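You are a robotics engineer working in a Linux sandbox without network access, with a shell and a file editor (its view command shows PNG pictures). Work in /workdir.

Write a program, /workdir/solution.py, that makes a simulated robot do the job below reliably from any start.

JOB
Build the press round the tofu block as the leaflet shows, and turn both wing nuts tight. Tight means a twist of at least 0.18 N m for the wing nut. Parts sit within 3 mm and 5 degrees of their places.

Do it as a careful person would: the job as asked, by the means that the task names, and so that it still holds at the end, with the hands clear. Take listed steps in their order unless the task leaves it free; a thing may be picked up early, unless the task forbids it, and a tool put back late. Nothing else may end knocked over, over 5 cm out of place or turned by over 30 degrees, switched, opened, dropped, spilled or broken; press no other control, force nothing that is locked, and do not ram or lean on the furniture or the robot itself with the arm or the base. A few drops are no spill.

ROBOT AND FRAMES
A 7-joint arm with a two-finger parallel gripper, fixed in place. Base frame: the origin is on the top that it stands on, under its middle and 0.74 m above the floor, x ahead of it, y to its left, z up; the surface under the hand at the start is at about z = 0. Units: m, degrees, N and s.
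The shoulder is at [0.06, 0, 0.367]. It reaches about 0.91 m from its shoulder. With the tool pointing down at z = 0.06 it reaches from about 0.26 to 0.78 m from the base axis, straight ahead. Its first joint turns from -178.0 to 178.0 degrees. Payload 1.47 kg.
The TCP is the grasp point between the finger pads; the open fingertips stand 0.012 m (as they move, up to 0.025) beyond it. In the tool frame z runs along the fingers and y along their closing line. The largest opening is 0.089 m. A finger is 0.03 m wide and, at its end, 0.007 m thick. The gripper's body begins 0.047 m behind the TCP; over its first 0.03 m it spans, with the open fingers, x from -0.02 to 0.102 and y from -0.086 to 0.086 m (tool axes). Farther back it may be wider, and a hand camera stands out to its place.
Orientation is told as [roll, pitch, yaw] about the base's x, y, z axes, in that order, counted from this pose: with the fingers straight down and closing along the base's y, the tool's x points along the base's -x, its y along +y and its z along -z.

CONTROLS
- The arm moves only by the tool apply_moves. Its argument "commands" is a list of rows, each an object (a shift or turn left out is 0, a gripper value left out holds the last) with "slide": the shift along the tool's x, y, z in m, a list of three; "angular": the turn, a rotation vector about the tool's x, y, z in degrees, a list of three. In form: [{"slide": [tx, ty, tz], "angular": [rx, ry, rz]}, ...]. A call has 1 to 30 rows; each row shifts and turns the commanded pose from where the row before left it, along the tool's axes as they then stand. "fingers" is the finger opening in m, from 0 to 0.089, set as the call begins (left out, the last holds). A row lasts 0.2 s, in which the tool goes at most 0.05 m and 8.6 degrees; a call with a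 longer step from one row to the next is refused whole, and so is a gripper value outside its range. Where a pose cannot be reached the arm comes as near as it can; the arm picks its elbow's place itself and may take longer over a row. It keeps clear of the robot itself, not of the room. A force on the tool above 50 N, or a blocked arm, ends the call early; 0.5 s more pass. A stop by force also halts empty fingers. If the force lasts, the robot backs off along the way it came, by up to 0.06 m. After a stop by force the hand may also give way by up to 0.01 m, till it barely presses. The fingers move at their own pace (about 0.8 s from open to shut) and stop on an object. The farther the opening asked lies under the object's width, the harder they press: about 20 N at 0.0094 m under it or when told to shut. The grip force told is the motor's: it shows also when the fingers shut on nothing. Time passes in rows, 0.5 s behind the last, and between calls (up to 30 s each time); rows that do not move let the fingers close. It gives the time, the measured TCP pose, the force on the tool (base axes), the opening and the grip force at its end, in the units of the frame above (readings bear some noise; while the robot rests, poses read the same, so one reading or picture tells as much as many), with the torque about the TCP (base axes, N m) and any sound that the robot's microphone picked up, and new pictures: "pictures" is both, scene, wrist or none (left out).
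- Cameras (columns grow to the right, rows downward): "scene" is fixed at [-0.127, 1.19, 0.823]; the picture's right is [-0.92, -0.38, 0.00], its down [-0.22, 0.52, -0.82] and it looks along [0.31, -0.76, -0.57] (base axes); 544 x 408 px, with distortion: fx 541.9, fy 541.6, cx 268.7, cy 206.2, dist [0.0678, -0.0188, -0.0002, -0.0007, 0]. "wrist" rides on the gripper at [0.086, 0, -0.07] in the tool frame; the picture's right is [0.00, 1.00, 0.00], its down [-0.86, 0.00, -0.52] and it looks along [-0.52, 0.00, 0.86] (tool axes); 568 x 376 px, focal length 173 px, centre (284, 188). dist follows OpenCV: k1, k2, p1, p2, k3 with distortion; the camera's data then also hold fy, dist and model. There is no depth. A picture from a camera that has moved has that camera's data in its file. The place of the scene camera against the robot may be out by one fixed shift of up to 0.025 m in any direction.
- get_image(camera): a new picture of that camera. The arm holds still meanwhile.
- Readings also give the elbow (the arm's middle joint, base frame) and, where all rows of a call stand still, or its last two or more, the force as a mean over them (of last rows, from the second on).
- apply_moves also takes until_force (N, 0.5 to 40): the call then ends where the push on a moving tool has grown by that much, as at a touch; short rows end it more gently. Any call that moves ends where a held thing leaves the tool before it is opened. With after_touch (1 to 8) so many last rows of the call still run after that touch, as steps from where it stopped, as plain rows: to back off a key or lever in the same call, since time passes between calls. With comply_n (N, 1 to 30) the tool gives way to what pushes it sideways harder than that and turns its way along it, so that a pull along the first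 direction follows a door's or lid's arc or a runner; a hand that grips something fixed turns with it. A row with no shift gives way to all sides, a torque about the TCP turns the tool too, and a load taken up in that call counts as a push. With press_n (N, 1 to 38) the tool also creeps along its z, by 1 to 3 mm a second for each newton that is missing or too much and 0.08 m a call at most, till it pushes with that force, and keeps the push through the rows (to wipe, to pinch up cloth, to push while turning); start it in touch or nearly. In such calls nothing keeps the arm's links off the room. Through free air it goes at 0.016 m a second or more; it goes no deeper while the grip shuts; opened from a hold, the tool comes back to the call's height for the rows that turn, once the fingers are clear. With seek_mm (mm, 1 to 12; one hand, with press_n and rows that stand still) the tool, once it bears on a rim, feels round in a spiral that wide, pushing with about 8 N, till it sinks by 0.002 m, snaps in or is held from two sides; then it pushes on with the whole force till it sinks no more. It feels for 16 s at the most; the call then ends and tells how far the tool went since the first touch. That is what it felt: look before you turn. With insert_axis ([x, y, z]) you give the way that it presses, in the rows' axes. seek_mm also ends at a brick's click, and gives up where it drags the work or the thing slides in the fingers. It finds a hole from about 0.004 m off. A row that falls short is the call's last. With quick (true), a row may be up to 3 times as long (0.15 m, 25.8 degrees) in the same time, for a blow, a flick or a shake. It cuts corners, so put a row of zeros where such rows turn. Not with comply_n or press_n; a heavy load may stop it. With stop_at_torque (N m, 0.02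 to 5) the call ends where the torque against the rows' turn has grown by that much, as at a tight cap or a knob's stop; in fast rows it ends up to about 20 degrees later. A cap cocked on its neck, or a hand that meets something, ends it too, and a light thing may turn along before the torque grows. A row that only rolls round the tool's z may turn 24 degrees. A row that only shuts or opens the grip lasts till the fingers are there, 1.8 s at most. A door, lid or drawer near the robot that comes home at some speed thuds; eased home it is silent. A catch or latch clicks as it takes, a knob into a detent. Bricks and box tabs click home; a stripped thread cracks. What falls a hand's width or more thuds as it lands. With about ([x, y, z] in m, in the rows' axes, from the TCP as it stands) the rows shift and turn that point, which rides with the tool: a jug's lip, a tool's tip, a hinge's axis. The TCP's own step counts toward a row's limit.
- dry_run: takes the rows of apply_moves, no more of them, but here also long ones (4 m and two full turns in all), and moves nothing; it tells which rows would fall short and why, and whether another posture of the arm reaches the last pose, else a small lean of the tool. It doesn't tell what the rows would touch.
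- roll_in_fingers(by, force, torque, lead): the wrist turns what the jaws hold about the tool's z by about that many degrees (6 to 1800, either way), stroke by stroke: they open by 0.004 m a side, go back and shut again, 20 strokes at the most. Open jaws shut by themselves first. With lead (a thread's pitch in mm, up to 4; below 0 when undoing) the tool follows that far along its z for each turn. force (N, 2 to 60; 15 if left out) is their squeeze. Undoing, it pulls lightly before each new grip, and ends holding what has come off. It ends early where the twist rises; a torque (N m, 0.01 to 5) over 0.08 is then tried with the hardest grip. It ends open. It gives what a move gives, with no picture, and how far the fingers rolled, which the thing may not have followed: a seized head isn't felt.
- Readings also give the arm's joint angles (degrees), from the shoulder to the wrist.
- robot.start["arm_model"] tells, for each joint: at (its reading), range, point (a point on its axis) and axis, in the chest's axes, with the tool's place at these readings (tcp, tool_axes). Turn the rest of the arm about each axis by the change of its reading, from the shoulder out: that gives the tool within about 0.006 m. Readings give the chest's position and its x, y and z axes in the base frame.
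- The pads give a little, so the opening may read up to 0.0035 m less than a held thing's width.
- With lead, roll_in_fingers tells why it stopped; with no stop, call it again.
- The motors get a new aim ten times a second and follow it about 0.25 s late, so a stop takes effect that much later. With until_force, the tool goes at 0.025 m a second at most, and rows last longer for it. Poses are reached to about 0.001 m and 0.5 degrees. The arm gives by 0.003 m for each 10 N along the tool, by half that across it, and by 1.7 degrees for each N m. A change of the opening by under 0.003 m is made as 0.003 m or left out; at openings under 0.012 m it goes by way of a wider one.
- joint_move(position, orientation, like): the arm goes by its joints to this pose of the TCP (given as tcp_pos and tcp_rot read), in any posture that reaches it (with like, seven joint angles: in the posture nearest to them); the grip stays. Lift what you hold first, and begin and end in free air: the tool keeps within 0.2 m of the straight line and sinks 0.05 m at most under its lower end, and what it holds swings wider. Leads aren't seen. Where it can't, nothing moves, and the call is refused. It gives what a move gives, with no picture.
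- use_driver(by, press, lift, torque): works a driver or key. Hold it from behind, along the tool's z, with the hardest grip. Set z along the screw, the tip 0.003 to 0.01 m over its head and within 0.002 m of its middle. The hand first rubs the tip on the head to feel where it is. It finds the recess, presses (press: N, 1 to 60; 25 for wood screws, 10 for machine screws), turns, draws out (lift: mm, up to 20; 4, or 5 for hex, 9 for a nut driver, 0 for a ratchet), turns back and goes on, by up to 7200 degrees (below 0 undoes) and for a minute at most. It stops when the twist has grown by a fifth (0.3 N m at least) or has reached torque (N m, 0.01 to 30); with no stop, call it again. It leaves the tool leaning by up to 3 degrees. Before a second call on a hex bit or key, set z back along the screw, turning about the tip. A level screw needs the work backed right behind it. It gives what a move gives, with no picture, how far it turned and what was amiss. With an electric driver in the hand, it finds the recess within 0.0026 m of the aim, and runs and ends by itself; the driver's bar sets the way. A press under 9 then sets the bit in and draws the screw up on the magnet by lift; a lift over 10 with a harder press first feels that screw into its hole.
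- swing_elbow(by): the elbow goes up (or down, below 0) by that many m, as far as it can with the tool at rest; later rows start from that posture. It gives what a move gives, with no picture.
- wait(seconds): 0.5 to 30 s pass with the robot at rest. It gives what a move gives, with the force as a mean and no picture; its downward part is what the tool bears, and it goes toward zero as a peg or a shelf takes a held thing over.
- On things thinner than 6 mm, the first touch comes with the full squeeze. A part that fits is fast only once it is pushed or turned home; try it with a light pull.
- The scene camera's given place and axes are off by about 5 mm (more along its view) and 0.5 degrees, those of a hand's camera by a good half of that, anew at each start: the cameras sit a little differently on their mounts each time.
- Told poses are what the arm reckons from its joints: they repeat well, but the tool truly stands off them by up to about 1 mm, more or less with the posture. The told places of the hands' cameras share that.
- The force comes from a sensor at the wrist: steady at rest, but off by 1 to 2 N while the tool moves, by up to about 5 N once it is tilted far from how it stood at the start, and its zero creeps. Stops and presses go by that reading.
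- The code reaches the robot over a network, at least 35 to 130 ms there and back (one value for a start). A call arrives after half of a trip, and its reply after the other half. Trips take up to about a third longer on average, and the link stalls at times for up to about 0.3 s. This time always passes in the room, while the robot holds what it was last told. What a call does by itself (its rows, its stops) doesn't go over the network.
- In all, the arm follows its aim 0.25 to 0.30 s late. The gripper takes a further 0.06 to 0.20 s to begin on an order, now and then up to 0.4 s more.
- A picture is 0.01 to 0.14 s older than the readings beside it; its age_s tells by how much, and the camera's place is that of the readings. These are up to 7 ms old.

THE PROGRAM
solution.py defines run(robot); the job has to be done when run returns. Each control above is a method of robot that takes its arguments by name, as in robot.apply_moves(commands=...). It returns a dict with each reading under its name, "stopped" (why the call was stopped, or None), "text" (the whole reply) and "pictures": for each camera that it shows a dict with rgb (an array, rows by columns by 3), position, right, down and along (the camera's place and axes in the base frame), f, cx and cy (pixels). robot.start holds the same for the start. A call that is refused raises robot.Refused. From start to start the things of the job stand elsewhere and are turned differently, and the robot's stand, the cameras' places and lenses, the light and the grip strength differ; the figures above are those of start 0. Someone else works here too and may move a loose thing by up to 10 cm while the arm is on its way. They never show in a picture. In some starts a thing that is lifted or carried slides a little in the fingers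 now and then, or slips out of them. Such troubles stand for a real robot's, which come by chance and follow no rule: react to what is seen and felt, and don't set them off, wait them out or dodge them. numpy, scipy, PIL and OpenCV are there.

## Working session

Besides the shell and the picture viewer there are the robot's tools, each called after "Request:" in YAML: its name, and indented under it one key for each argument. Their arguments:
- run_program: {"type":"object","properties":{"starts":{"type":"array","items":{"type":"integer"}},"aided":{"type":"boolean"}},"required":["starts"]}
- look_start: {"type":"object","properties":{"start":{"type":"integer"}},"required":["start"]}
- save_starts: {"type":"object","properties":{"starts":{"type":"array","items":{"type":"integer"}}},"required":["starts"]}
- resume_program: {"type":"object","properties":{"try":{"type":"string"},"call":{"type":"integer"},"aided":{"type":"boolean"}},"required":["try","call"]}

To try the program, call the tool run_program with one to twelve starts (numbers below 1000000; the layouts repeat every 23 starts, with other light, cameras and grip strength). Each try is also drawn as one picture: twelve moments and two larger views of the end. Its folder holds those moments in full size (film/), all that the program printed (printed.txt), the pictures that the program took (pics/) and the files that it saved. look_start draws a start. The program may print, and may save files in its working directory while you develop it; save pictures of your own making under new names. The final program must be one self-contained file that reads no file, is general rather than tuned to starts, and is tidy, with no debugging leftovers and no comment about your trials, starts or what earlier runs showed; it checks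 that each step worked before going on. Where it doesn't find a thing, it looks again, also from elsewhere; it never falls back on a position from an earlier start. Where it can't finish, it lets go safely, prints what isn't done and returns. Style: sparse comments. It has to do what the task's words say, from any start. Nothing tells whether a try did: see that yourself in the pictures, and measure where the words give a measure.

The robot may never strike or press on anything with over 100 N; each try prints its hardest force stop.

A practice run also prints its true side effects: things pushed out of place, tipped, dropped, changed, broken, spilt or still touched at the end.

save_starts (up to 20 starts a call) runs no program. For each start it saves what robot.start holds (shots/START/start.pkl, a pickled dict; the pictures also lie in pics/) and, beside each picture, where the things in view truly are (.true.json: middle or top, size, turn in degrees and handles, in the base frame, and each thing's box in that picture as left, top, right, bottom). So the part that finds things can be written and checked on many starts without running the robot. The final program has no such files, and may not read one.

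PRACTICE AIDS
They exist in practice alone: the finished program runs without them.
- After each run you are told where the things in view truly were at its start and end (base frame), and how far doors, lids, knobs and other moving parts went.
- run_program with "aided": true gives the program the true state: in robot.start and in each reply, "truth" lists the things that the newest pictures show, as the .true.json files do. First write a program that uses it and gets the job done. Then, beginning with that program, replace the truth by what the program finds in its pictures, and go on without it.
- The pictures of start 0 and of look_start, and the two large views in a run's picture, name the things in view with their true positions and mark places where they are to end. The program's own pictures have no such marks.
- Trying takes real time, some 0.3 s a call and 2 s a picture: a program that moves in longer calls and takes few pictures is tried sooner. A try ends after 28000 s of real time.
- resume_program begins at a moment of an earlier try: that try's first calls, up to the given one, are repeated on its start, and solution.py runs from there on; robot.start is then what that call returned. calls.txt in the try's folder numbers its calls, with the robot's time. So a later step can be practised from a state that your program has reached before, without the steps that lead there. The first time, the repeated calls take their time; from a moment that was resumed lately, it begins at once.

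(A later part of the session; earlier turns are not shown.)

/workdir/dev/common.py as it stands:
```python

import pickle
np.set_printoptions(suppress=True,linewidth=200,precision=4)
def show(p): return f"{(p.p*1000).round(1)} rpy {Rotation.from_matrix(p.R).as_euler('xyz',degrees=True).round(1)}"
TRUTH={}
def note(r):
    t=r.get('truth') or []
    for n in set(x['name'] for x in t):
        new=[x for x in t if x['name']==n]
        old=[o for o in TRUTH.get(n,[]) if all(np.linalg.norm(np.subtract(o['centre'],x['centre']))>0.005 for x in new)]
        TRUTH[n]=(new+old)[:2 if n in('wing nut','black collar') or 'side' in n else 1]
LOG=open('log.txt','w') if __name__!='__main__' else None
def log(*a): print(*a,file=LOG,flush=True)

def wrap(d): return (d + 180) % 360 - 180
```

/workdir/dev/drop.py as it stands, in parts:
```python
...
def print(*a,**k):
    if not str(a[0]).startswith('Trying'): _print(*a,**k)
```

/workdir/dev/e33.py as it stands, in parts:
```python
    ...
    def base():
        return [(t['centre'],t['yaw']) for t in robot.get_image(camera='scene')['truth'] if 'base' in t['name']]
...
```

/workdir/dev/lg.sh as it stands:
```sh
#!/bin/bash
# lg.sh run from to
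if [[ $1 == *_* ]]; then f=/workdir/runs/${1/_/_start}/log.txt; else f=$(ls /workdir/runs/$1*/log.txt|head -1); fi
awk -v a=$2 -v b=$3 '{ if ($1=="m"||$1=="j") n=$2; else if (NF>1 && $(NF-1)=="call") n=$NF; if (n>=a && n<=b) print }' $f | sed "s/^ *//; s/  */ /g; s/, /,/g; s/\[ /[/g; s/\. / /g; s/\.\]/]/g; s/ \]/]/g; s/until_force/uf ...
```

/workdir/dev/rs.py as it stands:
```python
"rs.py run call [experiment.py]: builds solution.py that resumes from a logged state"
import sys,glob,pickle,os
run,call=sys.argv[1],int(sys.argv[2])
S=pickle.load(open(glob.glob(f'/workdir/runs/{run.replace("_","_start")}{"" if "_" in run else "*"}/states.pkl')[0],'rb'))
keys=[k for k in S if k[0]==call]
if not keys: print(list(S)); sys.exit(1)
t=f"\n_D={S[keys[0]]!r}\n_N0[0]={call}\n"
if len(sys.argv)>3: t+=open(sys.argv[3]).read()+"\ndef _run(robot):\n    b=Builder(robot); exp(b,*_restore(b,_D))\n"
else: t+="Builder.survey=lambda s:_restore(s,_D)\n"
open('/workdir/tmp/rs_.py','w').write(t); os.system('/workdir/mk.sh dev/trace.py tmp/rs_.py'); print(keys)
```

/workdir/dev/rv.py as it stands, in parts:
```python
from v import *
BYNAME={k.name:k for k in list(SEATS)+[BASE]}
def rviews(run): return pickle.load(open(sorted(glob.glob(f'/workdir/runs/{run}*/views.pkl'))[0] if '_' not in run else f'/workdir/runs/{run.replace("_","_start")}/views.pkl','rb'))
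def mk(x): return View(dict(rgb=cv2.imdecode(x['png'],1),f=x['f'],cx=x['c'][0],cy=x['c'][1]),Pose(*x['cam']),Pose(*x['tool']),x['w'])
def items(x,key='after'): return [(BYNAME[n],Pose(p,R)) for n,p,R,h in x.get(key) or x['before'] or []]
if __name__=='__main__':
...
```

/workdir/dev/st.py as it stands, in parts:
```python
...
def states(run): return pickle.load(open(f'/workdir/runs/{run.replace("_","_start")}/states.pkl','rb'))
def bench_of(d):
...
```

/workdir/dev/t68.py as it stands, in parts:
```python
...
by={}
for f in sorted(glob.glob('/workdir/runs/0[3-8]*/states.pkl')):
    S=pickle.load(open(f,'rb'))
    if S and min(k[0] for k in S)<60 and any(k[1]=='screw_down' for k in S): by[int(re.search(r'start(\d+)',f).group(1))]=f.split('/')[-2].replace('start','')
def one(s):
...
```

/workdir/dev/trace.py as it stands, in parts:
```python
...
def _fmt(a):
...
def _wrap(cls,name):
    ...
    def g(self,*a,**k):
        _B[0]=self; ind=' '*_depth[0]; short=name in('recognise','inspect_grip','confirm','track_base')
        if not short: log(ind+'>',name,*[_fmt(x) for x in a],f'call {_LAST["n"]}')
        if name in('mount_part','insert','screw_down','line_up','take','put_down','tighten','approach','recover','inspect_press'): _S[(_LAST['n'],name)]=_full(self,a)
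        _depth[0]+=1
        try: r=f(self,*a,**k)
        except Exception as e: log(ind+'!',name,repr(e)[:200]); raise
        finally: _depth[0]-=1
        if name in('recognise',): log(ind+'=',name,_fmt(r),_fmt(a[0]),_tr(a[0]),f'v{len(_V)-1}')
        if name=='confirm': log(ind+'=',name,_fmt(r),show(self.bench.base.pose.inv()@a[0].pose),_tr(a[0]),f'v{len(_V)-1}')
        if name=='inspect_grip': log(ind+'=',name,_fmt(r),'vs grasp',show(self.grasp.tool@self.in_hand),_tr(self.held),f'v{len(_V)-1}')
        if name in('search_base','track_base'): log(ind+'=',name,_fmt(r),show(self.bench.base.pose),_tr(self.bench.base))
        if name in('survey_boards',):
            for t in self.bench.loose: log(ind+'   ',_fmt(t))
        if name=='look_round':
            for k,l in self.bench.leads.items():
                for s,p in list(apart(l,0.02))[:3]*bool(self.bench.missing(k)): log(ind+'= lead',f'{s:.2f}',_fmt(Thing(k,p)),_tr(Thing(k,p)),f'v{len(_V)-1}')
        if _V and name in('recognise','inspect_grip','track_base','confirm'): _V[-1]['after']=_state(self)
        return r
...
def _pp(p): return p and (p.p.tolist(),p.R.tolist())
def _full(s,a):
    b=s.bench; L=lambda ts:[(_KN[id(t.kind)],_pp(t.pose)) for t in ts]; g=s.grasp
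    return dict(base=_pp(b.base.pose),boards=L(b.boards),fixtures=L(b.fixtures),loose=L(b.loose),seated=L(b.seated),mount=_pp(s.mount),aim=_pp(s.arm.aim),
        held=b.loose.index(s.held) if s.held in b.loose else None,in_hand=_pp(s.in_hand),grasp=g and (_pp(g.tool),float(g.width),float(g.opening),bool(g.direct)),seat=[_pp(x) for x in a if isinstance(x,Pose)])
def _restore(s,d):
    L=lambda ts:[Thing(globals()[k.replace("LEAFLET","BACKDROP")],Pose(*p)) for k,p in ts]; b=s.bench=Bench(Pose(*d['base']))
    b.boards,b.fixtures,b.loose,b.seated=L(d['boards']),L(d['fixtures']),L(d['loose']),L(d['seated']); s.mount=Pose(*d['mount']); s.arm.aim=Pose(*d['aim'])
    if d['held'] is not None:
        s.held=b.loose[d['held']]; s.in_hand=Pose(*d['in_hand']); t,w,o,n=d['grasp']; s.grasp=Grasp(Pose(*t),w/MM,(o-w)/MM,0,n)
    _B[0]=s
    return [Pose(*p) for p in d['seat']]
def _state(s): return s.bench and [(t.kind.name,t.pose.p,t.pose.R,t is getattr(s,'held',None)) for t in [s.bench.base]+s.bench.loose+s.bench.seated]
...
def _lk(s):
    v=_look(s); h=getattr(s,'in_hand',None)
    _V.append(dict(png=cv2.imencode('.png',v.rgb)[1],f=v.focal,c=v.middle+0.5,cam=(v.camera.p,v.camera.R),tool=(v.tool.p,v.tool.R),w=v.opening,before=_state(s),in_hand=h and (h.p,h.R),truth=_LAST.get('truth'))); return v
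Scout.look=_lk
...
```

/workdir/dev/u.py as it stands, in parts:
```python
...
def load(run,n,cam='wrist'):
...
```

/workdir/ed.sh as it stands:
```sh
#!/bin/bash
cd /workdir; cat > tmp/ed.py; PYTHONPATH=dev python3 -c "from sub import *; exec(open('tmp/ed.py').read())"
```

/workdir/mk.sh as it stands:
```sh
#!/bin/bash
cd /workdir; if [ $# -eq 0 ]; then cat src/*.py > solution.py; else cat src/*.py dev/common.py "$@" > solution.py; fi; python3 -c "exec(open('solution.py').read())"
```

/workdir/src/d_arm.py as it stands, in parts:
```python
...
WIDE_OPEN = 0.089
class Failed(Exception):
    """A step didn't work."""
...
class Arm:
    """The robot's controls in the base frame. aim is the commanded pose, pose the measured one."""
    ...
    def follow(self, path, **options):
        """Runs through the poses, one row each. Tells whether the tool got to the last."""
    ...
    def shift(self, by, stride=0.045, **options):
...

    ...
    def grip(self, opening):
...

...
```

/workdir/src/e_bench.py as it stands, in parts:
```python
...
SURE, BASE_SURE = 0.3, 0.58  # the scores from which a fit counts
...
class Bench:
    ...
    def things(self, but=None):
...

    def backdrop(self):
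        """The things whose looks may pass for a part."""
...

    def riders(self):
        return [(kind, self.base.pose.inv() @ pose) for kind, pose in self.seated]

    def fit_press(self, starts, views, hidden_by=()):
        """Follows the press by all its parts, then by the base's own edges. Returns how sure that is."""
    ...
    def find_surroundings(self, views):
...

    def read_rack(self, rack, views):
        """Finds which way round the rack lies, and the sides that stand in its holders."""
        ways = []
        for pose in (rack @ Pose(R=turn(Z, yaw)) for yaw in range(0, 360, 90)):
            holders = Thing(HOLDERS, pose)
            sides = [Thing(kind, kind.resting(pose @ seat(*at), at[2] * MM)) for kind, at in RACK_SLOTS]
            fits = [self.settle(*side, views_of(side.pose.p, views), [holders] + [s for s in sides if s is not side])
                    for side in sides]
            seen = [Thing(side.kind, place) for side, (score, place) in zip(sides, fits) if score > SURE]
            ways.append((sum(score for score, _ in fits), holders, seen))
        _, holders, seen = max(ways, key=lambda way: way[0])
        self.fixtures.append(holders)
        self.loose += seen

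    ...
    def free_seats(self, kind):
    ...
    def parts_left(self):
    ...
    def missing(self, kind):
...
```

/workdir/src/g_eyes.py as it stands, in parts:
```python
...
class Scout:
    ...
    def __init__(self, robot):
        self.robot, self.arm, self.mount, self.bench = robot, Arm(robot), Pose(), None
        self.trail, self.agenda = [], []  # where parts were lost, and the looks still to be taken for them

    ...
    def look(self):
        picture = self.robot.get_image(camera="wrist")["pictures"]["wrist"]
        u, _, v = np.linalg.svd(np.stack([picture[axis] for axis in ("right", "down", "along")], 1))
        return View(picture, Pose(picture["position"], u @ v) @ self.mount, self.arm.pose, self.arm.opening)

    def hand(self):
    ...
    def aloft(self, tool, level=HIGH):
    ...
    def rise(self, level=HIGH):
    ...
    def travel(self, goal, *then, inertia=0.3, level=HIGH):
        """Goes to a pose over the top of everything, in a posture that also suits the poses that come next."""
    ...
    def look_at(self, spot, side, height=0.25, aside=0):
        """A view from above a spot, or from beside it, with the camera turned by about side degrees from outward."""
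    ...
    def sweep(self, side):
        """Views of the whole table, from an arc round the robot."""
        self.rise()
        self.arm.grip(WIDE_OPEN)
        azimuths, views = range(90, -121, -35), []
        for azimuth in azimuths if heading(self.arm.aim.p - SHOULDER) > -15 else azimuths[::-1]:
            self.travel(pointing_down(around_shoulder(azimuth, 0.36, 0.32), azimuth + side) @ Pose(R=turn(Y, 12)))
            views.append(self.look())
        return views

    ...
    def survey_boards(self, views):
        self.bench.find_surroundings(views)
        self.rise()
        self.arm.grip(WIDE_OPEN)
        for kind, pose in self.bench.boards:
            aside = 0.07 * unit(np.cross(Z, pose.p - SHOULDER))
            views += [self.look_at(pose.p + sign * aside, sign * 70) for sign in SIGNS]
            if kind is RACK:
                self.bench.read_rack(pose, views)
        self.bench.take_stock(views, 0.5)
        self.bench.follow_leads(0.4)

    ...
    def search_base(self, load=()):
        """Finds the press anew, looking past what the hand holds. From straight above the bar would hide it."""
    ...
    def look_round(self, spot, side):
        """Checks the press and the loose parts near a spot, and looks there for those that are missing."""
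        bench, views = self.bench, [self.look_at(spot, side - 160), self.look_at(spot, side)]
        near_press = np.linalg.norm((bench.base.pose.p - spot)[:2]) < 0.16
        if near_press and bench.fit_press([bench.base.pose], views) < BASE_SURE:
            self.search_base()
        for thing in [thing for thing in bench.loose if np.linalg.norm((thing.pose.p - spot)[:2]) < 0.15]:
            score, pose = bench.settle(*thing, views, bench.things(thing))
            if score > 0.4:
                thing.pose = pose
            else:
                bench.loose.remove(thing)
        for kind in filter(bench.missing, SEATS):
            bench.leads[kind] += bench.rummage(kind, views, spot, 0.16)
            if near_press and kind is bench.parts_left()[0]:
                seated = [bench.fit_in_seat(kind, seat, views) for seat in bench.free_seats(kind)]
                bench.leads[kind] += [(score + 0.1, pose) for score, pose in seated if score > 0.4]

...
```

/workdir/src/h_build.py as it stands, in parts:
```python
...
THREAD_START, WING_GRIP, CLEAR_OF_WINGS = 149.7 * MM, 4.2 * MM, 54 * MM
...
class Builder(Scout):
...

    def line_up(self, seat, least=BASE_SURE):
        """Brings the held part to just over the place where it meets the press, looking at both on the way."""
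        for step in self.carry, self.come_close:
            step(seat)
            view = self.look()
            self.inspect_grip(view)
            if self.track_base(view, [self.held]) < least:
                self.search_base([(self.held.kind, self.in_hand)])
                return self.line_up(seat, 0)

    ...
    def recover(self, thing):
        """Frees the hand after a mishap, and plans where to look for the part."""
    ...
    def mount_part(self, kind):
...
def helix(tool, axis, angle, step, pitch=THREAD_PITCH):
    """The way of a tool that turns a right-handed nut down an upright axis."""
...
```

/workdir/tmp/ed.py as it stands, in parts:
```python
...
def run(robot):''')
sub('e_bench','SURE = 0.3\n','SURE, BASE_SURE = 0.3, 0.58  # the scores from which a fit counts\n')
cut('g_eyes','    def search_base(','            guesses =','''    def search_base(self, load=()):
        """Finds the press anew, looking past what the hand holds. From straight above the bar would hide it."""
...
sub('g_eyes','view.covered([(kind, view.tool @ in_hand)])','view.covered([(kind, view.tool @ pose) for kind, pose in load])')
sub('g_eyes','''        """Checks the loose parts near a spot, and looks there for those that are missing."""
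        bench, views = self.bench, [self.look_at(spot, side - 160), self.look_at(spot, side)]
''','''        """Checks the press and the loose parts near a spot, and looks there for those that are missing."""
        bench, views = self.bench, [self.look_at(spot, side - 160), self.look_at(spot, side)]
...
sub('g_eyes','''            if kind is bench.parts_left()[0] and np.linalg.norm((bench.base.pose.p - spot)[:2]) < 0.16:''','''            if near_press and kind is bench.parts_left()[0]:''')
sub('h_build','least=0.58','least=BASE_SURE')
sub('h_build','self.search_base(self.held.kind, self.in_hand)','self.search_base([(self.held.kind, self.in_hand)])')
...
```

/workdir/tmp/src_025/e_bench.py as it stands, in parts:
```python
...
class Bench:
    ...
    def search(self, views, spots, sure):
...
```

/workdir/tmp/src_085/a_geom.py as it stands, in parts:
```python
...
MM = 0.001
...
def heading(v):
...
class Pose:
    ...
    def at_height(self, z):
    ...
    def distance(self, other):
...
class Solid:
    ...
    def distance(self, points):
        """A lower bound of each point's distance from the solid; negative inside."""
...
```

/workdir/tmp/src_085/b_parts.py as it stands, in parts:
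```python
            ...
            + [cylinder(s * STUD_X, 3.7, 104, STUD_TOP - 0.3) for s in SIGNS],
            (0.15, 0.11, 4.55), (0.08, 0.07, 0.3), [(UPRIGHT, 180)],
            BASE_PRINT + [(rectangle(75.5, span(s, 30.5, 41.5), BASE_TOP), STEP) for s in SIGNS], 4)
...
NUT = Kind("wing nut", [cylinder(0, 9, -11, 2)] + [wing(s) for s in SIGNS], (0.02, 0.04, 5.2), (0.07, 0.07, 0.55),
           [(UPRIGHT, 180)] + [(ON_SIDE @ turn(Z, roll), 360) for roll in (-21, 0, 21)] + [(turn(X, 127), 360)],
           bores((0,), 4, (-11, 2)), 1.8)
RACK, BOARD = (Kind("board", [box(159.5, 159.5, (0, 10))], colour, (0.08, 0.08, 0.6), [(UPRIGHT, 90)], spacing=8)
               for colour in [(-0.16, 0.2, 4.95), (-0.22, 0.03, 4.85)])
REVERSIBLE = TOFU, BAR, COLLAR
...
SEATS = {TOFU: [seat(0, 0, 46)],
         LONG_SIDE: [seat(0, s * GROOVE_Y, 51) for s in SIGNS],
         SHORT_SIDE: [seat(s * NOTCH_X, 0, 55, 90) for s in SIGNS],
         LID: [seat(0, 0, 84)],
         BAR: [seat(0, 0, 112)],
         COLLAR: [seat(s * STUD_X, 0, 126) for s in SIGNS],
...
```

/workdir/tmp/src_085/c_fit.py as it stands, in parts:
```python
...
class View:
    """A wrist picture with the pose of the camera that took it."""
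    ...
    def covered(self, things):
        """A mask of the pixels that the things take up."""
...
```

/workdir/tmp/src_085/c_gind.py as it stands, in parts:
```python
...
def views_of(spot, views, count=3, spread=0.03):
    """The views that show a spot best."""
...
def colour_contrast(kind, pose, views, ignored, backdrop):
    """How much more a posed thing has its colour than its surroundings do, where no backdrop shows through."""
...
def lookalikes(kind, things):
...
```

```bash
cd /workdir/dev; sed -i 's/    if S and min/    if S and glob.glob(f.replace("states","views")) and min/' t68.py; python3 t68.py 2>&1 | grep -v Warn | sed 's/  */ /g' | tail -45; df -h /workdir | tail -1; nproc
```

```text
24
mean [[-0.1289999932050705, 0.1979999989271164, 4.978000164031982], [-0.1889999955892563, 0.050999999046325684, 4.8979997634887695], [0.17000000178813934, 0.12200000137090683, 4.686999797821045], [0.041999999433755875, 0.07199999690055847, 4.744999885559082]]
std [[0.027000000700354576, 0.02500000037252903, 0.07500000298023224], [0.023000000044703484, 0.026000000536441803, 0.08299999684095383], [0.026000000536441803, 0.026000000536441803, 0.06700000166893005], [0.027000000700354576, 0.02800000086426735, 0.06499999761581421]]
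std after [[0.006000000052154064, 0.004000000189989805, 0.026000000536441803], [0.006000000052154064, 0.004000000189989805, 0.026000000536441803], [0.014000000432133675, 0.006000000052154064, 0.03700000047683716], [0.01600000075995922, 0.01600000075995922, 0.05299999937415123]]
0 [-0.01 0.01 0. ] [-0.02 -0.01 -0.06]
1 [-0.04 -0.04 0.02] [-0.06 -0.05 0.02]
5 [-0.01 -0. 0.03] [-0.02 0.02 0.11]
6 [ 0.02 0.03 -0.07] [0.02 0.02 0.02]
8 [0.05 0.05 0.04] [0.05 0.07 0.04]
9 [-0.03 0.01 0. ] [-0.04 -0.01 0.01]
12 [-0.01 -0.03 -0.09] [ 0. 0.02 -0.11]
13 [ 0.04 0.01 -0.11] [ 0.01 0.01 -0.12]
14 [ 0.02 -0.02 -0.03] [ 0.01 -0.03 -0.06]
15 [-0.01 -0.02 0.19] [0.03 0.01 0.05]
16 [ 0.01 0.01 -0.09] [-0. 0. -0.06]
17 [-0.04 -0.05 -0.07] [-0.03 -0.05 -0.09]
18 [-0.02 -0.01 0.02] [-0.04 -0.02 0.07]
19 [-0. -0. 0.02] [ 0.01 -0.01 -0.01]
20 [ 0.01 -0. -0.05] [ 0. -0. -0.03]
21 [ 0.02 0.01 -0.11] [ 0.03 0.02 -0.07]
22 [0.02 0.05 0.04] [0.02 0.04 0.1 ]
26 [-0.01 -0.03 0.02] [-0.01 -0.04 0.01]
33 [-0.02 -0. -0.02] [-0.01 -0. -0. ]
137 [0.04 0.03 0.14] [0.04 0.03 0.04]
138 [-0.02 0.01 0.08] [0.01 0.01 0.06]
147 [-0.01 -0.01 -0.04] [-0.03 -0.03 -0.04]
148 [-0.01 0.01 0.08] [0.01 0.02 0.06]
161 [ 0.01 -0.01 -0.02] [ 0.02 -0. 0.08]
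/dev/vda        252G  6.6G   75G   9% /
2
```

```bash
cd /workdir/dev; cat > t69.py <<'E'
from rv import *
from st import states,bench_of
import re
from multiprocessing import Pool
by={}
for f in sorted(glob.glob('/workdir/runs/0[3-8]*/states.pkl')):
    S=pickle.load(open(f,'rb'))
    if S and glob.glob(f.replace("states","views")) and min(k[0] for k in S)<60 and any(k[1]=='screw_down' for k in S): by[int(re.search(r'start(\d+)',f).group(1))]=f.split('/')[-2].replace('start','')
def tint(b,views):
    return np.median([np.median(np.vstack([v.colours[v.covered([t])&v.clear>0] for v in views]),0)-t.kind.colour for t in b.boards+[b.base]],0).astype(np.float32)
def one(s):
    V=rviews(by[s]); d=list(states(by[s]).values())[0]; b=bench_of(d); out={}
    vs=[mk(x) for x in V[:7]+V[11:15]]
    for v in vs[:7]: v.camera=v.camera@Pose(*d['mount'])
    t=tint(b,vs[:7]); raw=[v.colours for v in vs]
    for name,off in ('none',0*t),('model',t),('mean',t-np.float32([.031,.012,.05])),('cool',t+np.float32([.015,.015,0])):
        for v,r in zip(vs,raw): v.colours=r-off
        for th in b.loose: out.setdefault((name,th.kind.name),[]).append(colour_contrast(*th,views_of(th.pose.p,vs),lookalikes(th.kind,b.things(th)),b.backdrop()))
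    return out
with Pool(2) as P: R=P.map(one,sorted(by))
for k in SEATS:
    print(k.name,*[f"{n} {np.percentile(sum((r.get((n,k.name),[]) for r in R),[]),[0,10,50]).round(2)}" for n in('none','mean','model','cool')])
E
python3 t69.py 2>&1 | tail
```

```text
tofu none [0.42 0.56 0.71] mean [0.47 0.64 0.74] model [0.34 0.54 0.74] cool [0.26 0.44 0.71]
long side none [0.27 0.39 0.49] mean [0.41 0.45 0.52] model [0.36 0.4  0.45] cool [0.3  0.34 0.39]
short side none [0.36 0.45 0.54] mean [0.44 0.49 0.56] model [0.38 0.43 0.52] cool [0.32 0.38 0.47]
lid none [0.32 0.4  0.57] mean [0.54 0.57 0.6 ] model [0.42 0.46 0.52] cool [0.33 0.38 0.43]
bar none [0.18 0.33 0.49] mean [0.26 0.4  0.52] model [0.33 0.36 0.5 ] cool [0.26 0.3  0.44]
collar none [0.26 0.35 0.49] mean [0.31 0.42 0.49] model [0.4  0.44 0.5 ] cool [0.33 0.37 0.46]
wing nut none [0.26 0.45 0.57] mean [0.43 0.53 0.62] model [0.43 0.49 0.62] cool [0.31 0.45 0.58]
```

```bash
cd /workdir; ./ed.sh <<'E'
sub('e_bench','SURE, BASE_SURE = 0.3, 0.58  # the scores from which a fit counts\n','SURE = 0.3  # the score from which a fit counts\n')
sub('h_build','least=BASE_SURE','least=0.58')
sub('g_eyes','''        """Checks the press and the loose parts near a spot, and looks there for those that are missing."""
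        bench, views = self.bench, [self.look_at(spot, side - 160), self.look_at(spot, side)]
        near_press = np.linalg.norm((bench.base.pose.p - spot)[:2]) < 0.16
        if near_press and bench.fit_press([bench.base.pose], views) < BASE_SURE:
            self.search_base()
''','''        """Checks the loose parts near a spot, and looks there for those that are missing."""
        bench, views = self.bench, [self.look_at(spot, side - 160), self.look_at(spot, side)]
''')
sub('g_eyes','''            if near_press and kind is bench.parts_left()[0]:''','''            if kind is bench.parts_left()[0] and bench.near_press(spot):''')
sub('e_bench','''    def riders(self):''','''    def near_press(self, spot):
        return np.linalg.norm((self.base.pose.p - spot)[:2]) < 0.16

    def riders(self):''')
sub('h_build','''        self.rise()
        self.arm.grip(WIDE_OPEN)

    def awkwardness''','''        self.rise()
        self.arm.grip(WIDE_OPEN)
        if self.bench.near_press(self.arm.pose.p):
            self.search_base()

    def awkwardness''')
sub('e_bench','''    def read_rack(self''','''    def colour_cast(self, views):
        """How far the light and the camera shift the colours of the base and the boards."""
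        def colour_of(thing):
            return np.median(np.vstack([view.colours[(view.covered([thing]) & view.clear) > 0] for view in views]), 0)

        return np.median([colour_of(thing) - thing.kind.colour for thing in self.boards + [self.base]], 0)

    def read_rack(self''')
sub('g_eyes','''        self.robot, self.arm, self.mount, self.bench = robot, Arm(robot), Pose(), None
''','''        self.robot, self.arm, self.bench = robot, Arm(robot), None
        self.mount, self.colour_cast = Pose(), 0  # the camera's errors
''')
sub('g_eyes','''        return View(picture, Pose(picture["position"], u @ v) @ self.mount, self.arm.pose, self.arm.opening)
''','''        view = View(picture, Pose(picture["position"], u @ v) @ self.mount, self.arm.pose, self.arm.opening)
        view.colours -= self.colour_cast
        return view
''')
sub('g_eyes','''        self.bench.find_surroundings(views)
''','''        self.bench.find_surroundings(views)
        self.colour_cast = self.bench.colour_cast(views)
        for view in views:
            view.colours -= self.colour_cast
''')
sub('b_parts','(0.15, 0.11, 4.55)','(0.16, 0.12, 4.66)')
sub('b_parts','[(-0.16, 0.2, 4.95), (-0.22, 0.03, 4.85)]','[(-0.14, 0.195, 4.95), (-0.2, 0.045, 4.87)]')
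sub('dev/trace.py',"mount=_pp(s.mount),","mount=_pp(s.mount),cast=np.float64(s.colour_cast).tolist(),")
sub('dev/trace.py',"s.mount=Pose(*d['mount']);","s.mount=Pose(*d['mount']); s.colour_cast=np.array(d.get('cast',0));")
sub('dev/trace.py',"            for t in self.bench.loose: log(ind+'   ',_fmt(t))","            log(ind+'   cast',self.colour_cast)\n            for t in self.bench.loose: log(ind+'   ',_fmt(t))")
sub('dev/trace.py',"before=_state(s),","before=_state(s),cast=s.colour_cast,")
sub('dev/rv.py',"def mk(x): return View(dict(rgb=cv2.imdecode(x['png'],1),f=x['f'],cx=x['c'][0],cy=x['c'][1]),Pose(*x['cam']),Pose(*x['tool']),x['w'])","def mk(x):\n    v=View(dict(rgb=cv2.imdecode(x['png'],1),f=x['f'],cx=x['c'][0],cy=x['c'][1]),Pose(*x['cam']),Pose(*x['tool']),x['w']); v.colours-=x.get('cast',0); return v")
E
./mk.sh; grep -n "colours" src/*.py | cut -c1-170; cat > dev/dragtest.py <<'E'

def exp(b):
    nut=[t for t in b.bench.loose if t.kind is NUT and t.pose.p[2]>0.1][0]; arm=b.arm
    arm.grip(0.03); arm.shift(np.array([0.03,0.033,0]),2*MM); arm.grip(0.054); print('dragged',arm.force)
    b.recover(nut)
    while b.bench.parts_left(): b.mount_part(b.bench.parts_left()[0])
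    b.rise(); print('done')
E
grep -n "> screw_down" runs/087_start{138,161,147,148}/log.txt | sed 's/  */ /g'
```

```text
src/b_parts.py:48:    def likeness(self, colours):
src/b_parts.py:49:        return np.exp(-(((colours - self.colour) / self.spread) ** 2).sum(-1) / 2)
src/c_fit.py:25:        self.colours = np.log(self.tone) @ np.float32([[1, 0, 0], [-1, 1, 1], [0, -1, 0]])
src/c_fit.py:189:        within, around = (sample(view.colours, view.project(ring))[..., 2] for ring in (inner, outer))
src/c_gind.py:32:    tone = sample(view.colours[..., 2], view.project(grid))
src/c_gind.py:57:        slope = np.dstack(np.gradient(cv2.GaussianBlur(view.colours[..., 2], (0, 0), 1))[::-1])
src/c_gind.py:79:    maps = np.float32([kind.likeness(sample(view.colours, at)) * (1 - sample(view.covered(ignored), at))
src/c_gind.py:85:    spots = seen * [dark_spots(sample(view.colours, at)[..., 2]) for view, at in zip(views, pixels)]
src/c_gind.py:116:            total += stride * np.array([kind.likeness(view.colours[tuple(plain.T)]).sum(), len(plain), len(pixels)])
src/e_bench.py:80:        """How far the light and the camera shift the colours of the base and the boards."""
src/e_bench.py:82:            return np.median(np.vstack([view.colours[(view.covered([thing]) & view.clear) > 0] for view in views]), 0)
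src/g_eyes.py:25:        view.colours -= self.colour_cast
src/g_eyes.py:132:            view.colours -= self.colour_cast
runs/087_start138/log.txt:662: > screw_down wing nut [265.3 283.5 149.7] rpy [ -0.1 -0.1 128.3] 128.6 call 429
runs/087_start138/log.txt:857: > screw_down wing nut [244. 88.3 149.7] rpy [ -0.1 0.2 173.5] 173.6 call 582
runs/087_start161/log.txt:608: > screw_down wing nut [264.4 285.3 149.7] rpy [ -0.1 -0.2 142.9] 143.1 call 395
runs/087_start161/log.txt:769: > screw_down wing nut [239.5 92. 149.7] rpy [ 0.4 -0. -7.6] 172.4 call 527
runs/087_start147/log.txt:743: > screw_down wing nut [311.1 395.2 149.7] rpy [ -0.2 0.1 148.6] 148.6 call 478
runs/087_start147/log.txt:950: > screw_down wing nut [256.1 206.4 149.7] rpy [ -0.1 0.2 118.7] -61.2 call 638
runs/087_start148/log.txt:544: > screw_down wing nut [434.3 179.7 149.7] rpy [ 0. 0.1 -67.2] 113.3 call 358
runs/087_start148/log.txt:713: > screw_down wing nut [239.8 153.4 149.7] rpy [ 0.4 0. 22.9] -156.9 call 496
```

```bash
cd /workdir; python3 dev/rs.py 087_138 582 dev/dragtest.py
```

```text
[(582, 'screw_down')]
```

Request:
resume_program:
  try: "087_start138"
  call: 582
  aided: true

```text
start 138: the program ran to its end; ended at 1595 s after 155 calls; force stops 0; side effects: none; picture: runs/088_start138/film.png
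truly, at the start (base frame, m): tofu press base middle [0.254, 0.185, 0.07], turned 84.0 degrees; tofu block middle [0.218, -0.055, 0.028], turned -90.0 degrees; long mould side middle [0.192, 0.482, 0.041], turned -87.0 degrees; short mould side middle [0.342, 0.49, 0.037], turned -87.0 degrees; black collar middle [0.384, -0.044, 0.016], turned 7.0 degrees; long mould side middle [0.267, 0.486, 0.041], turned -87.0 degrees; short mould side middle [0.417, 0.493, 0.037], turned -87.0 degrees; black collar middle [0.277, -0.143, 0.016], turned -113.0 degrees; press lid middle [0.218, -0.2, 0.03], turned -90.0 degrees; press bar middle [0.484, -0.184, 0.015], turned 96.0 degrees; wing nut middle [0.278, -0.285, 0.019], turned -115.0 degrees; wing nut middle [0.303, -0.21, 0.019], turned 61.0 degrees; teal board middle [0.313, -0.13, 0.005], turned -90.0 degrees; tofu press leaflet middle [0.592, 0.196, 0.133], turned -90.0 degrees
truly, at the end (base frame, m): tofu press base middle [0.269, 0.215, 0.07], turned 91.0 degrees; long mould side middle [0.233, 0.215, 0.051], turned -89.0 degrees; short mould side middle [0.268, 0.268, 0.055], turned -179.0 degrees; black collar middle [0.267, 0.313, 0.126], turned -48.0 degrees; long mould side middle [0.305, 0.217, 0.051], turned -89.0 degrees; short mould side middle [0.27, 0.164, 0.055], turned 1.0 degrees; black collar middle [0.271, 0.117, 0.126], turned 9.0 degrees; press lid middle [0.268, 0.215, 0.084], turned 91.0 degrees; press bar middle [0.268, 0.216, 0.112], turned -89.0 degrees; wing nut middle [0.271, 0.117, 0.143], turned 121.0 degrees; wing nut middle [0.267, 0.313, 0.143], turned 76.0 degrees; teal board middle [0.313, -0.13, 0.005], turned -90.0 degrees; tofu press leaflet middle [0.592, 0.196, 0.133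], turned -90.0 degrees; green board middle [0.306, 0.508, 0.011], turned -87.0 degrees
dragged [ 0.  -0.6 -0.3]
Trying again: the robot refused a move (row 1 steps farther than a row can; nothing moved).
Trying again: the robot refused a move (row 1 steps farther than a row can; nothing moved).
Trying again: the robot refused a move (row 1 steps farther than a row can; nothing moved).
done
cpu 97 pics 17 clock 1595.4
```

```bash
cd /workdir; ./mk.sh; dev/lg.sh 088_138 582 650 150 | grep -v -E "^(j|> travel|> look_at)" | head -75
```

```text
m 583 1 [0 0 0] {fingers: 0.03} [243.9 88.6 166.3] [0.3,1.6,-96.3] w 41.5 g 27.3 F [2.7,-1.0,0.4] T [0.05,0.0,0.01] 
m 584 23 [36.3 25.9 1.1] {} [271.3 119 166] [0.0,1.4,-96.3] w 41.5 g 27.1 F [-1.3,-7.5,1.6] T [0.04,0.01,0.02] 
m 585 1 [0 0 0] {fingers: 0.054} [271.2 119 166] [0.1,1.4,-96.3] w 53.9 g 0.0 F [0.0,-0.6,-0.3] T [0.09,0.02,0.02] 
> recover wing nut [244 88.3 149.7] rpy [-0.1 0.2 173.5] call 585
m 586 4 [1.1 0.1 -41.1] {} [272.2 121.5 207.2] [0.1,1.4,-96.3] w 53.9 g 0.0 F [0.2,-0.6,-0.4] T [0.09,0.04,0.01] 
m 587 1 [0 0 0] {fingers: 0.089} [272.2 121.5 207] [0.1,1.4,-96.3] w 88.7 g 0.1 F [0.2,-0.6,-0.5] T [0.08,0.05,0.01] 
> search_base call 587
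= search_base None [270.4 217.1 -0] rpy [0.1 -0 90.8] TRUE d [1.4 1.1 -70] yaw 91.0 tilt 0
> mount_part wing nut call 592
> find wing nut call 592
> look_round [0.2704 0.2171 0] 80 call 592
= lead 0.78 wing nut [271.6 117.9 148.6] rpy [1.6 -0.1 171] TRUE d [0.6 -0.1 -0.4] yaw 172.0 tilt 0 v3
= lead 0.50 wing nut [238.3 363.4 21] rpy [-0 0 75.6] TRUE d [-28.7 49.4 -122] yaw 75.0 tilt 0 v3
= lead 0.34 wing nut [243.1 56.4 9] rpy [90.5 29.3 141.1] TRUE d [-27.9 -61.6 -140] yaw 172.0 tilt 0 v3
> attempt wing nut [271.6 117.9 148.6] rpy [1.6 -0.1 171] call 596
m 599 1 [6 -1.4 0] {} [285.2 126.7 197] [0.1,0.1,15.7] w 88.7 g 0.1 F [0.3,-0.8,-0.1] T [0.11,0.06,0.02] 
m 600 1 [0 0 0] {fingers: 0.054} [285 126.9 196.9] [0.1,0.1,15.7] w 53.9 g 0.1 F [0.4,-0.7,-0.2] T [0.1,0.08,0.01] 
> screw_down wing nut [271.6 117.9 148.6] rpy [1.6 -0.1 171] -164.2 call 600
refused apply_moves row 1 steps farther than a row can; nothing moved 0
! screw_down Failed(the robot refused a move (row 1 steps farther than a row can; nothing moved))
! attempt Failed(the robot refused a move (row 1 steps farther than a row can; nothing moved))
> recover wing nut [271.6 117.9 148.6] rpy [1.6 -0.1 171] call 600
m 601 2 [-5.9 1.4 -10] {} [290.8 129.7 207.2] [0.1,0.1,15.7] w 53.9 g 0.1 F [-0.1,-0.9,-0.3] T [0.12,-0.01,0.01] 
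m 602 1 [0 0 0] {fingers: 0.089} [290.8 129.7 207.1] [0.1,0.1,15.7] w 88.7 g 0.0 F [-0.1,-0.7,-0.3] T [0.1,0.0,0.01] 
> search_base call 602
= search_base None [269.9 216.9 -0] rpy [0.1 -0 90.8] TRUE d [0.9 0.9 -70] yaw 91.0 tilt 0
> find wing nut call 606
> look_round [0.2716 0.1179 0.1486] 80 call 606
= lead 0.68 wing nut [271.5 118.1 148.9] rpy [-0.1 0.2 171.9] TRUE d [0.5 0.1 -0.1] yaw 172.0 tilt 0 v7
= lead 0.50 wing nut [238.3 363.4 21] rpy [-0 0 75.6] TRUE d [-28.7 49.4 -122] yaw 75.0 tilt 0 v7
= lead 0.34 wing nut [243.1 56.4 9] rpy [90.5 29.3 141.1] TRUE d [-27.9 -61.6 -140] yaw 172.0 tilt 0 v7
> attempt wing nut [271.5 118.1 148.9] rpy [-0.1 0.2 171.9] call 610
m 612 1 [5.3 0.1 0] {} [288.4 128.4 197] [0.1,0.1,30.6] w 88.7 g 0.0 F [0.1,-0.5,-0.3] T [0.08,0.04,0.01] 
m 613 1 [0 0 0] {fingers: 0.054} [288.3 128.4 197] [0.1,0.1,30.6] w 53.9 g 0.1 F [0.2,-0.7,-0.3] T [0.09,0.05,0.01] 
> screw_down wing nut [271.5 118.1 148.9] rpy [-0.1 0.2 171.9] -149.2 call 613
refused apply_moves row 1 steps farther than a row can; nothing moved 0
! screw_down Failed(the robot refused a move (row 1 steps farther than a row can; nothing moved))
! attempt Failed(the robot refused a move (row 1 steps farther than a row can; nothing moved))
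> recover wing nut [271.5 118.1 148.9] rpy [-0.1 0.2 171.9] call 613
m 614 2 [-5.3 -0.1 -10] {} [293.3 131.1 207.2] [0.1,0.1,30.6] w 53.9 g 0.0 F [0.2,-0.5,-0.4] T [0.08,0.05,0.01] 
m 615 1 [0 0 0] {fingers: 0.089} [293.3 131.2 207.2] [0.1,0.1,30.6] w 88.7 g 0.0 F [0.1,-0.6,-0.4] T [0.09,0.03,0.01] 
> search_base call 615
= search_base None [269.8 216.9 -0] rpy [0.1 -0 90.8] TRUE d [0.8 0.9 -70] yaw 91.0 tilt 0
> find wing nut call 619
> look_round [0.2715 0.1181 0.1489] 80 call 619
= lead 0.68 wing nut [271.4 118.1 146.9] rpy [0 -0.1 172.2] TRUE d [0.4 0.1 -2.1] yaw 172.0 tilt 0 v11
= lead 0.50 wing nut [238.3 363.4 21] rpy [-0 0 75.6] TRUE d [-28.7 49.4 -122] yaw 75.0 tilt 0 v11
= lead 0.34 wing nut [243.1 56.4 9] rpy [90.5 29.3 141.1] TRUE d [-27.9 -61.6 -140] yaw 172.0 tilt 0 v11
> attempt wing nut [271.4 118.1 146.9] rpy [0 -0.1 172.2] call 623
m 626 1 [1.5 0.4 0] {} [281.7 125 197.1] [0.0,0.1,45.7] w 88.7 g 0.1 F [0.1,-0.5,0.0] T [0.07,0.04,0.01] 
m 627 1 [0 0 0] {fingers: 0.054} [281.7 125 197] [0.0,0.1,45.7] w 53.9 g 0.1 F [0.2,-0.6,0.0] T [0.09,0.05,0.01] 
> screw_down wing nut [271.4 118.1 146.9] rpy [0 -0.1 172.2] -134.2 call 627
refused apply_moves row 1 steps farther than a row can; nothing moved 0
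! screw_down Failed(the robot refused a move (row 1 steps farther than a row can; nothing moved))
! attempt Failed(the robot refused a move (row 1 steps farther than a row can; nothing moved))
> recover wing nut [271.4 118.1 146.9] rpy [0 -0.1 172.2] call 627
m 628 2 [-1.5 -0.4 -9.9] {} [283.3 125.5 207.4] [0.0,0.1,45.6] w 53.9 g 0.1 F [0.0,-0.6,-0.2] T [0.09,0.03,0.01] 
m 629 1 [0 0 0] {fingers: 0.089} [283.3 125.6 207.3] [0.0,0.1,45.7] w 88.7 g 0.1 F [0.0,-0.9,-0.3] T [0.13,0.01,0.01] 
> search_base call 629
= search_base None [270 217 -0] rpy [0.1 -0 90.9] TRUE d [1 1 -70] yaw 91.0 tilt 0
> find wing nut call 634
> look_round [0.2714 0.1181 0.1469] 80 call 634
= lead 0.69 wing nut [271.6 118 146.9] rpy [0.1 0 172.5] TRUE d [0.6 0 -2.1] yaw 172.0 tilt 0 v15
= lead 0.50 wing nut [238.3 363.4 21] rpy [-0 0 75.6] TRUE d [-28.7 49.4 -122] yaw 75.0 tilt 0 v15
= lead 0.34 wing nut [243.1 56.4 9] rpy [90.5 29.3 141.1] TRUE d [-27.9 -61.6 -140] yaw 172.0 tilt 0 v15
> attempt wing nut [271.6 118 146.9] rpy [0.1 0 172.5] call 638
m 641 1 [0 0 0] {fingers: 0.054} [271.6 119.2 197.2] [0.0,-0.2,105.8] w 53.9 g 0.1 F [0.2,-0.8,-0.6] T [0.12,0.06,0.01] 
> screw_down wing nut [271.6 118 146.9] rpy [0.1 0 172.5] -74.14 call 641
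m 642 6 [0.9 -1.7 0] {} [272.6 117.7 197.3] [-0.1,0.0,-7.7] w 53.9 g 0.0 F [0.1,-0.9,-0.4] T [0.12,0.03,0.01] 
m 643 5 [1 0.3 21.7] {uf: 10} [271.7 118.2 175.4] [0.0,0.1,-7.4] w 53.9 g 0.1 F [-0.1,-0.8,-0.2] T [0.13,0.01,0.01] 
m 644 1 [0 0 0] {fingers: 0.0} [271.8 117.4 175.8] [-0.1,0.0,-7.4] w 4.1 g 25.5 F [-0.1,-3.8,1.6] T [0.06,0.03,0.02] 
m 645 17 [-0.1 -0.1 0.2] {stop_at_torque: 0.08} [271.4 117.1 175.5] [-0.3,-0.2,-74.2] w 4.1 g 26.1 F [-1.0,-5.2,0.6] T [0.25,0.06,0.0] 
m 646 1 [0 0 0] {fingers: 0.054} [271.3 117 175.4] [-0.3,-0.2,-74.1] w 53.6 g 0.0 F [0.0,-0.9,-0.6] T [0.13,0.02,0.02] 
m 647 10 [0.3 -0.9 0] {} [271.5 117.9 174.9] [0.1,0.0,106.1] w 53.6 g 0.0 F [0.4,-1.1,-0.9] T [0.15,0.08,0.01] 
m 648 1 [-0.2 -0.2 0] {uf: 10} [271.7 117.8 175] [0.1,0.1,106.0] w 53.6 g 0.0 F [-0.1,-0.9,-0.5] T [0.14,0.02,0.02] 
```

```bash
cd /workdir; ./ed.sh <<'E'
sub('h_build','(arm.pose @ self.in_hand).p, 90, 10), press_n=3)','(arm.pose @ self.in_hand).p, 90, 8), press_n=3)')
sub('h_build','''            arm.follow(helix(arm.aim, start.p, -((heading(start.x) - heading(arm.aim.x) + 170) % 360 - 170), 20, 0))
''','''            back = (heading(start.x) - heading(arm.aim.x) + 170) % 360 - 170
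            arm.follow(helix(arm.aim, start.p, -back, 20 if arm.aim.distance(start) < MM else 8, 0))
''')
sub('h_build','self.travel(self.aloft(home), *half_turn','self.travel(home.at_height(self.aloft(home).p[2]), *half_turn')
E
./mk.sh; grep -l "refused a move" runs/*/printed.txt | head; cat dev/drop.py; cat runs/08[0-5]*/printed.txt | sed 's/(.*//' | sort | uniq -c | sort -rn | head -30
```

```text
runs/088_start138/printed.txt

_DROP=dict(left=[],armed=None,rng=None)
def _drop(b,by):
    w=b.arm.opening
    b.arm.follow([b.arm.aim.shifted(by*i) for i in (1,2,3)],fingers=float(min(w+0.012,0.089)))
    b.arm.grip(b.grasp.width-0.014 if b.held.kind is not TOFU else w); log('  (DROPPED)',b.held.kind.name,'call',_LAST['n'])
_take0=Builder.take
def _take(b,thing,grasp):
    _take0(b,thing,grasp); r=_DROP['rng']
    if thing.kind in _DROP['left'] and (len(b.bench.free_seats(thing.kind))==1 or r.random()<0.5):
        _DROP['left'].remove(thing.kind)
        if r.random()<0.35:
            b.arm.shift(Z*r.uniform(0,0.045),0.02); _drop(b,0.012*Z); raise Lost('dropped')
        _DROP['armed']=r.uniform(0.15,0.95)
Builder.take=_take
_swing0=Arm.swing_to
def _swing(arm,joints,splits=3):
    g=_DROP['armed']
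    if g is None or not _B[0].held: return _swing0(arm,joints,splits)
    _DROP['armed']=None; q=arm.joints+(joints-arm.joints)*g
    _swing0(arm,q); d=tool_at(joints).p-arm.aim.p
    _drop(_B[0],unit(d)*min(0.025,np.linalg.norm(d)/3)); raise Failed('dropped')
Arm.swing_to=_swing
def _run(robot):
    r=_DROP['rng']=np.random.default_rng(int(robot.start['pictures']['wrist']['rgb'].sum()))
    _DROP['left']=_CHOOSE(r); last=list(SEATS).index(_DROP['left'][-1]); log('drops',[k.name for k in _DROP['left']])
    b=Builder(robot); b.survey()
    try:
        while b.bench.parts_left() and list(SEATS).index(b.bench.parts_left()[0])<=last: b.mount_part(b.bench.parts_left()[0])
        print('DONE')
    except Failed as e: print('STOP',e)
    b.rise()
_print=print
def print(*a,**k):
    if not str(a[0]).startswith('Trying'): _print(*a,**k)
     34 The press is built and both wing nuts are tight.
      7 Trying again: the wing nut isn't where it was.
      7 Trying again: the long side isn't in the fingers.
      7 Trying again: the hand didn't get there 
      7 Trying again: the arm stopped on its way 
      6 Trying again: the wing nut isn't in the fingers.
      6 Trying again: the wing nut can't be gripped where it lies.
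      4 Trying again: the fingers didn't get down to the lid.
      4 Trying again: the base isn't where it was.
      3 Trying again: the fingers didn't get down to the tofu.
      2 Trying again: the tofu isn't where it was.
      2 Trying again: the short side isn't in the fingers.
      2 Trying again: the lid isn't in the fingers.
      2 Trying again: the bar isn't in the fingers.
      1 yaw after 79.6
      1 yaw after 124.4
      1 shift [86. 45.] 7 err 0.2 0.0 0.76
      1 shift [44. 23.] 8 err 0.6 0.0 0.63
      1 shift [23. 93.] -4 err 0.6 0.0 0.78
      1 shift [-83. -37.] 16 err 0.3 0.0 0.7
      1 shift [-69. -27.] 6 err 0.4 0.1 0.63
      1 shift [-68. -64.] 5 err 0.1 0.1 0.75
      1 shift [-68. -38.] -11 err 0.2 0.0 0.74
      1 shift [-51. -20.] -10 err 0.1 0.1 0.63
      1 shift [-47.  16.] -16 err 0.3 0.2 0.59
      1 shift [-35.  53.] -4 err 0.2 0.1 0.74
      1 shift [-24.  90.] 4 err 0.4 0.1 0.77
      1 shift [-21. -51.] -12 err 0.3 0.1 0.75
      1 shift [-16. -75.] -2 err 0.3 0.3 0.63
      1 shift [ 46. -25.] -17 err 0.7 0.0 0.7
```

```bash
cd /workdir; cat > dev/inject.py <<'E'

_SEEN=set()
def _once(b,tag,kind):
    key=(tag,kind.name,len(b.bench.free_seats(kind)) if kind is NUT else 0)
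    if key not in _SEEN: _SEEN.add(key); raise Failed('INJ')
_ins0,_conf0,_tig0=Builder.insert,Builder.confirm,Builder.tighten
def _ins(b,seat): _ins0(b,seat); _once(b,'insert',b.held.kind)
def _conf(b,thing,seat): _once(b,'confirm',thing.kind); return _conf0(b,thing,seat)
def _tig(b):
    try: _once(b,'tighten',NUT)
    except Failed: b.arm.grip(CLEAR_OF_WINGS); raise
    return _tig0(b)
Builder.insert,Builder.confirm,Builder.tighten=_ins,_conf,_tig
_print=print
def print(*a,**k):
    if not str(a[0]).startswith('Trying again: INJ'): _print(*a,**k)
import warnings; warnings.simplefilter('ignore')
E
./mk.sh dev/trace.py dev/inject.py
```

```text
(no output)
```

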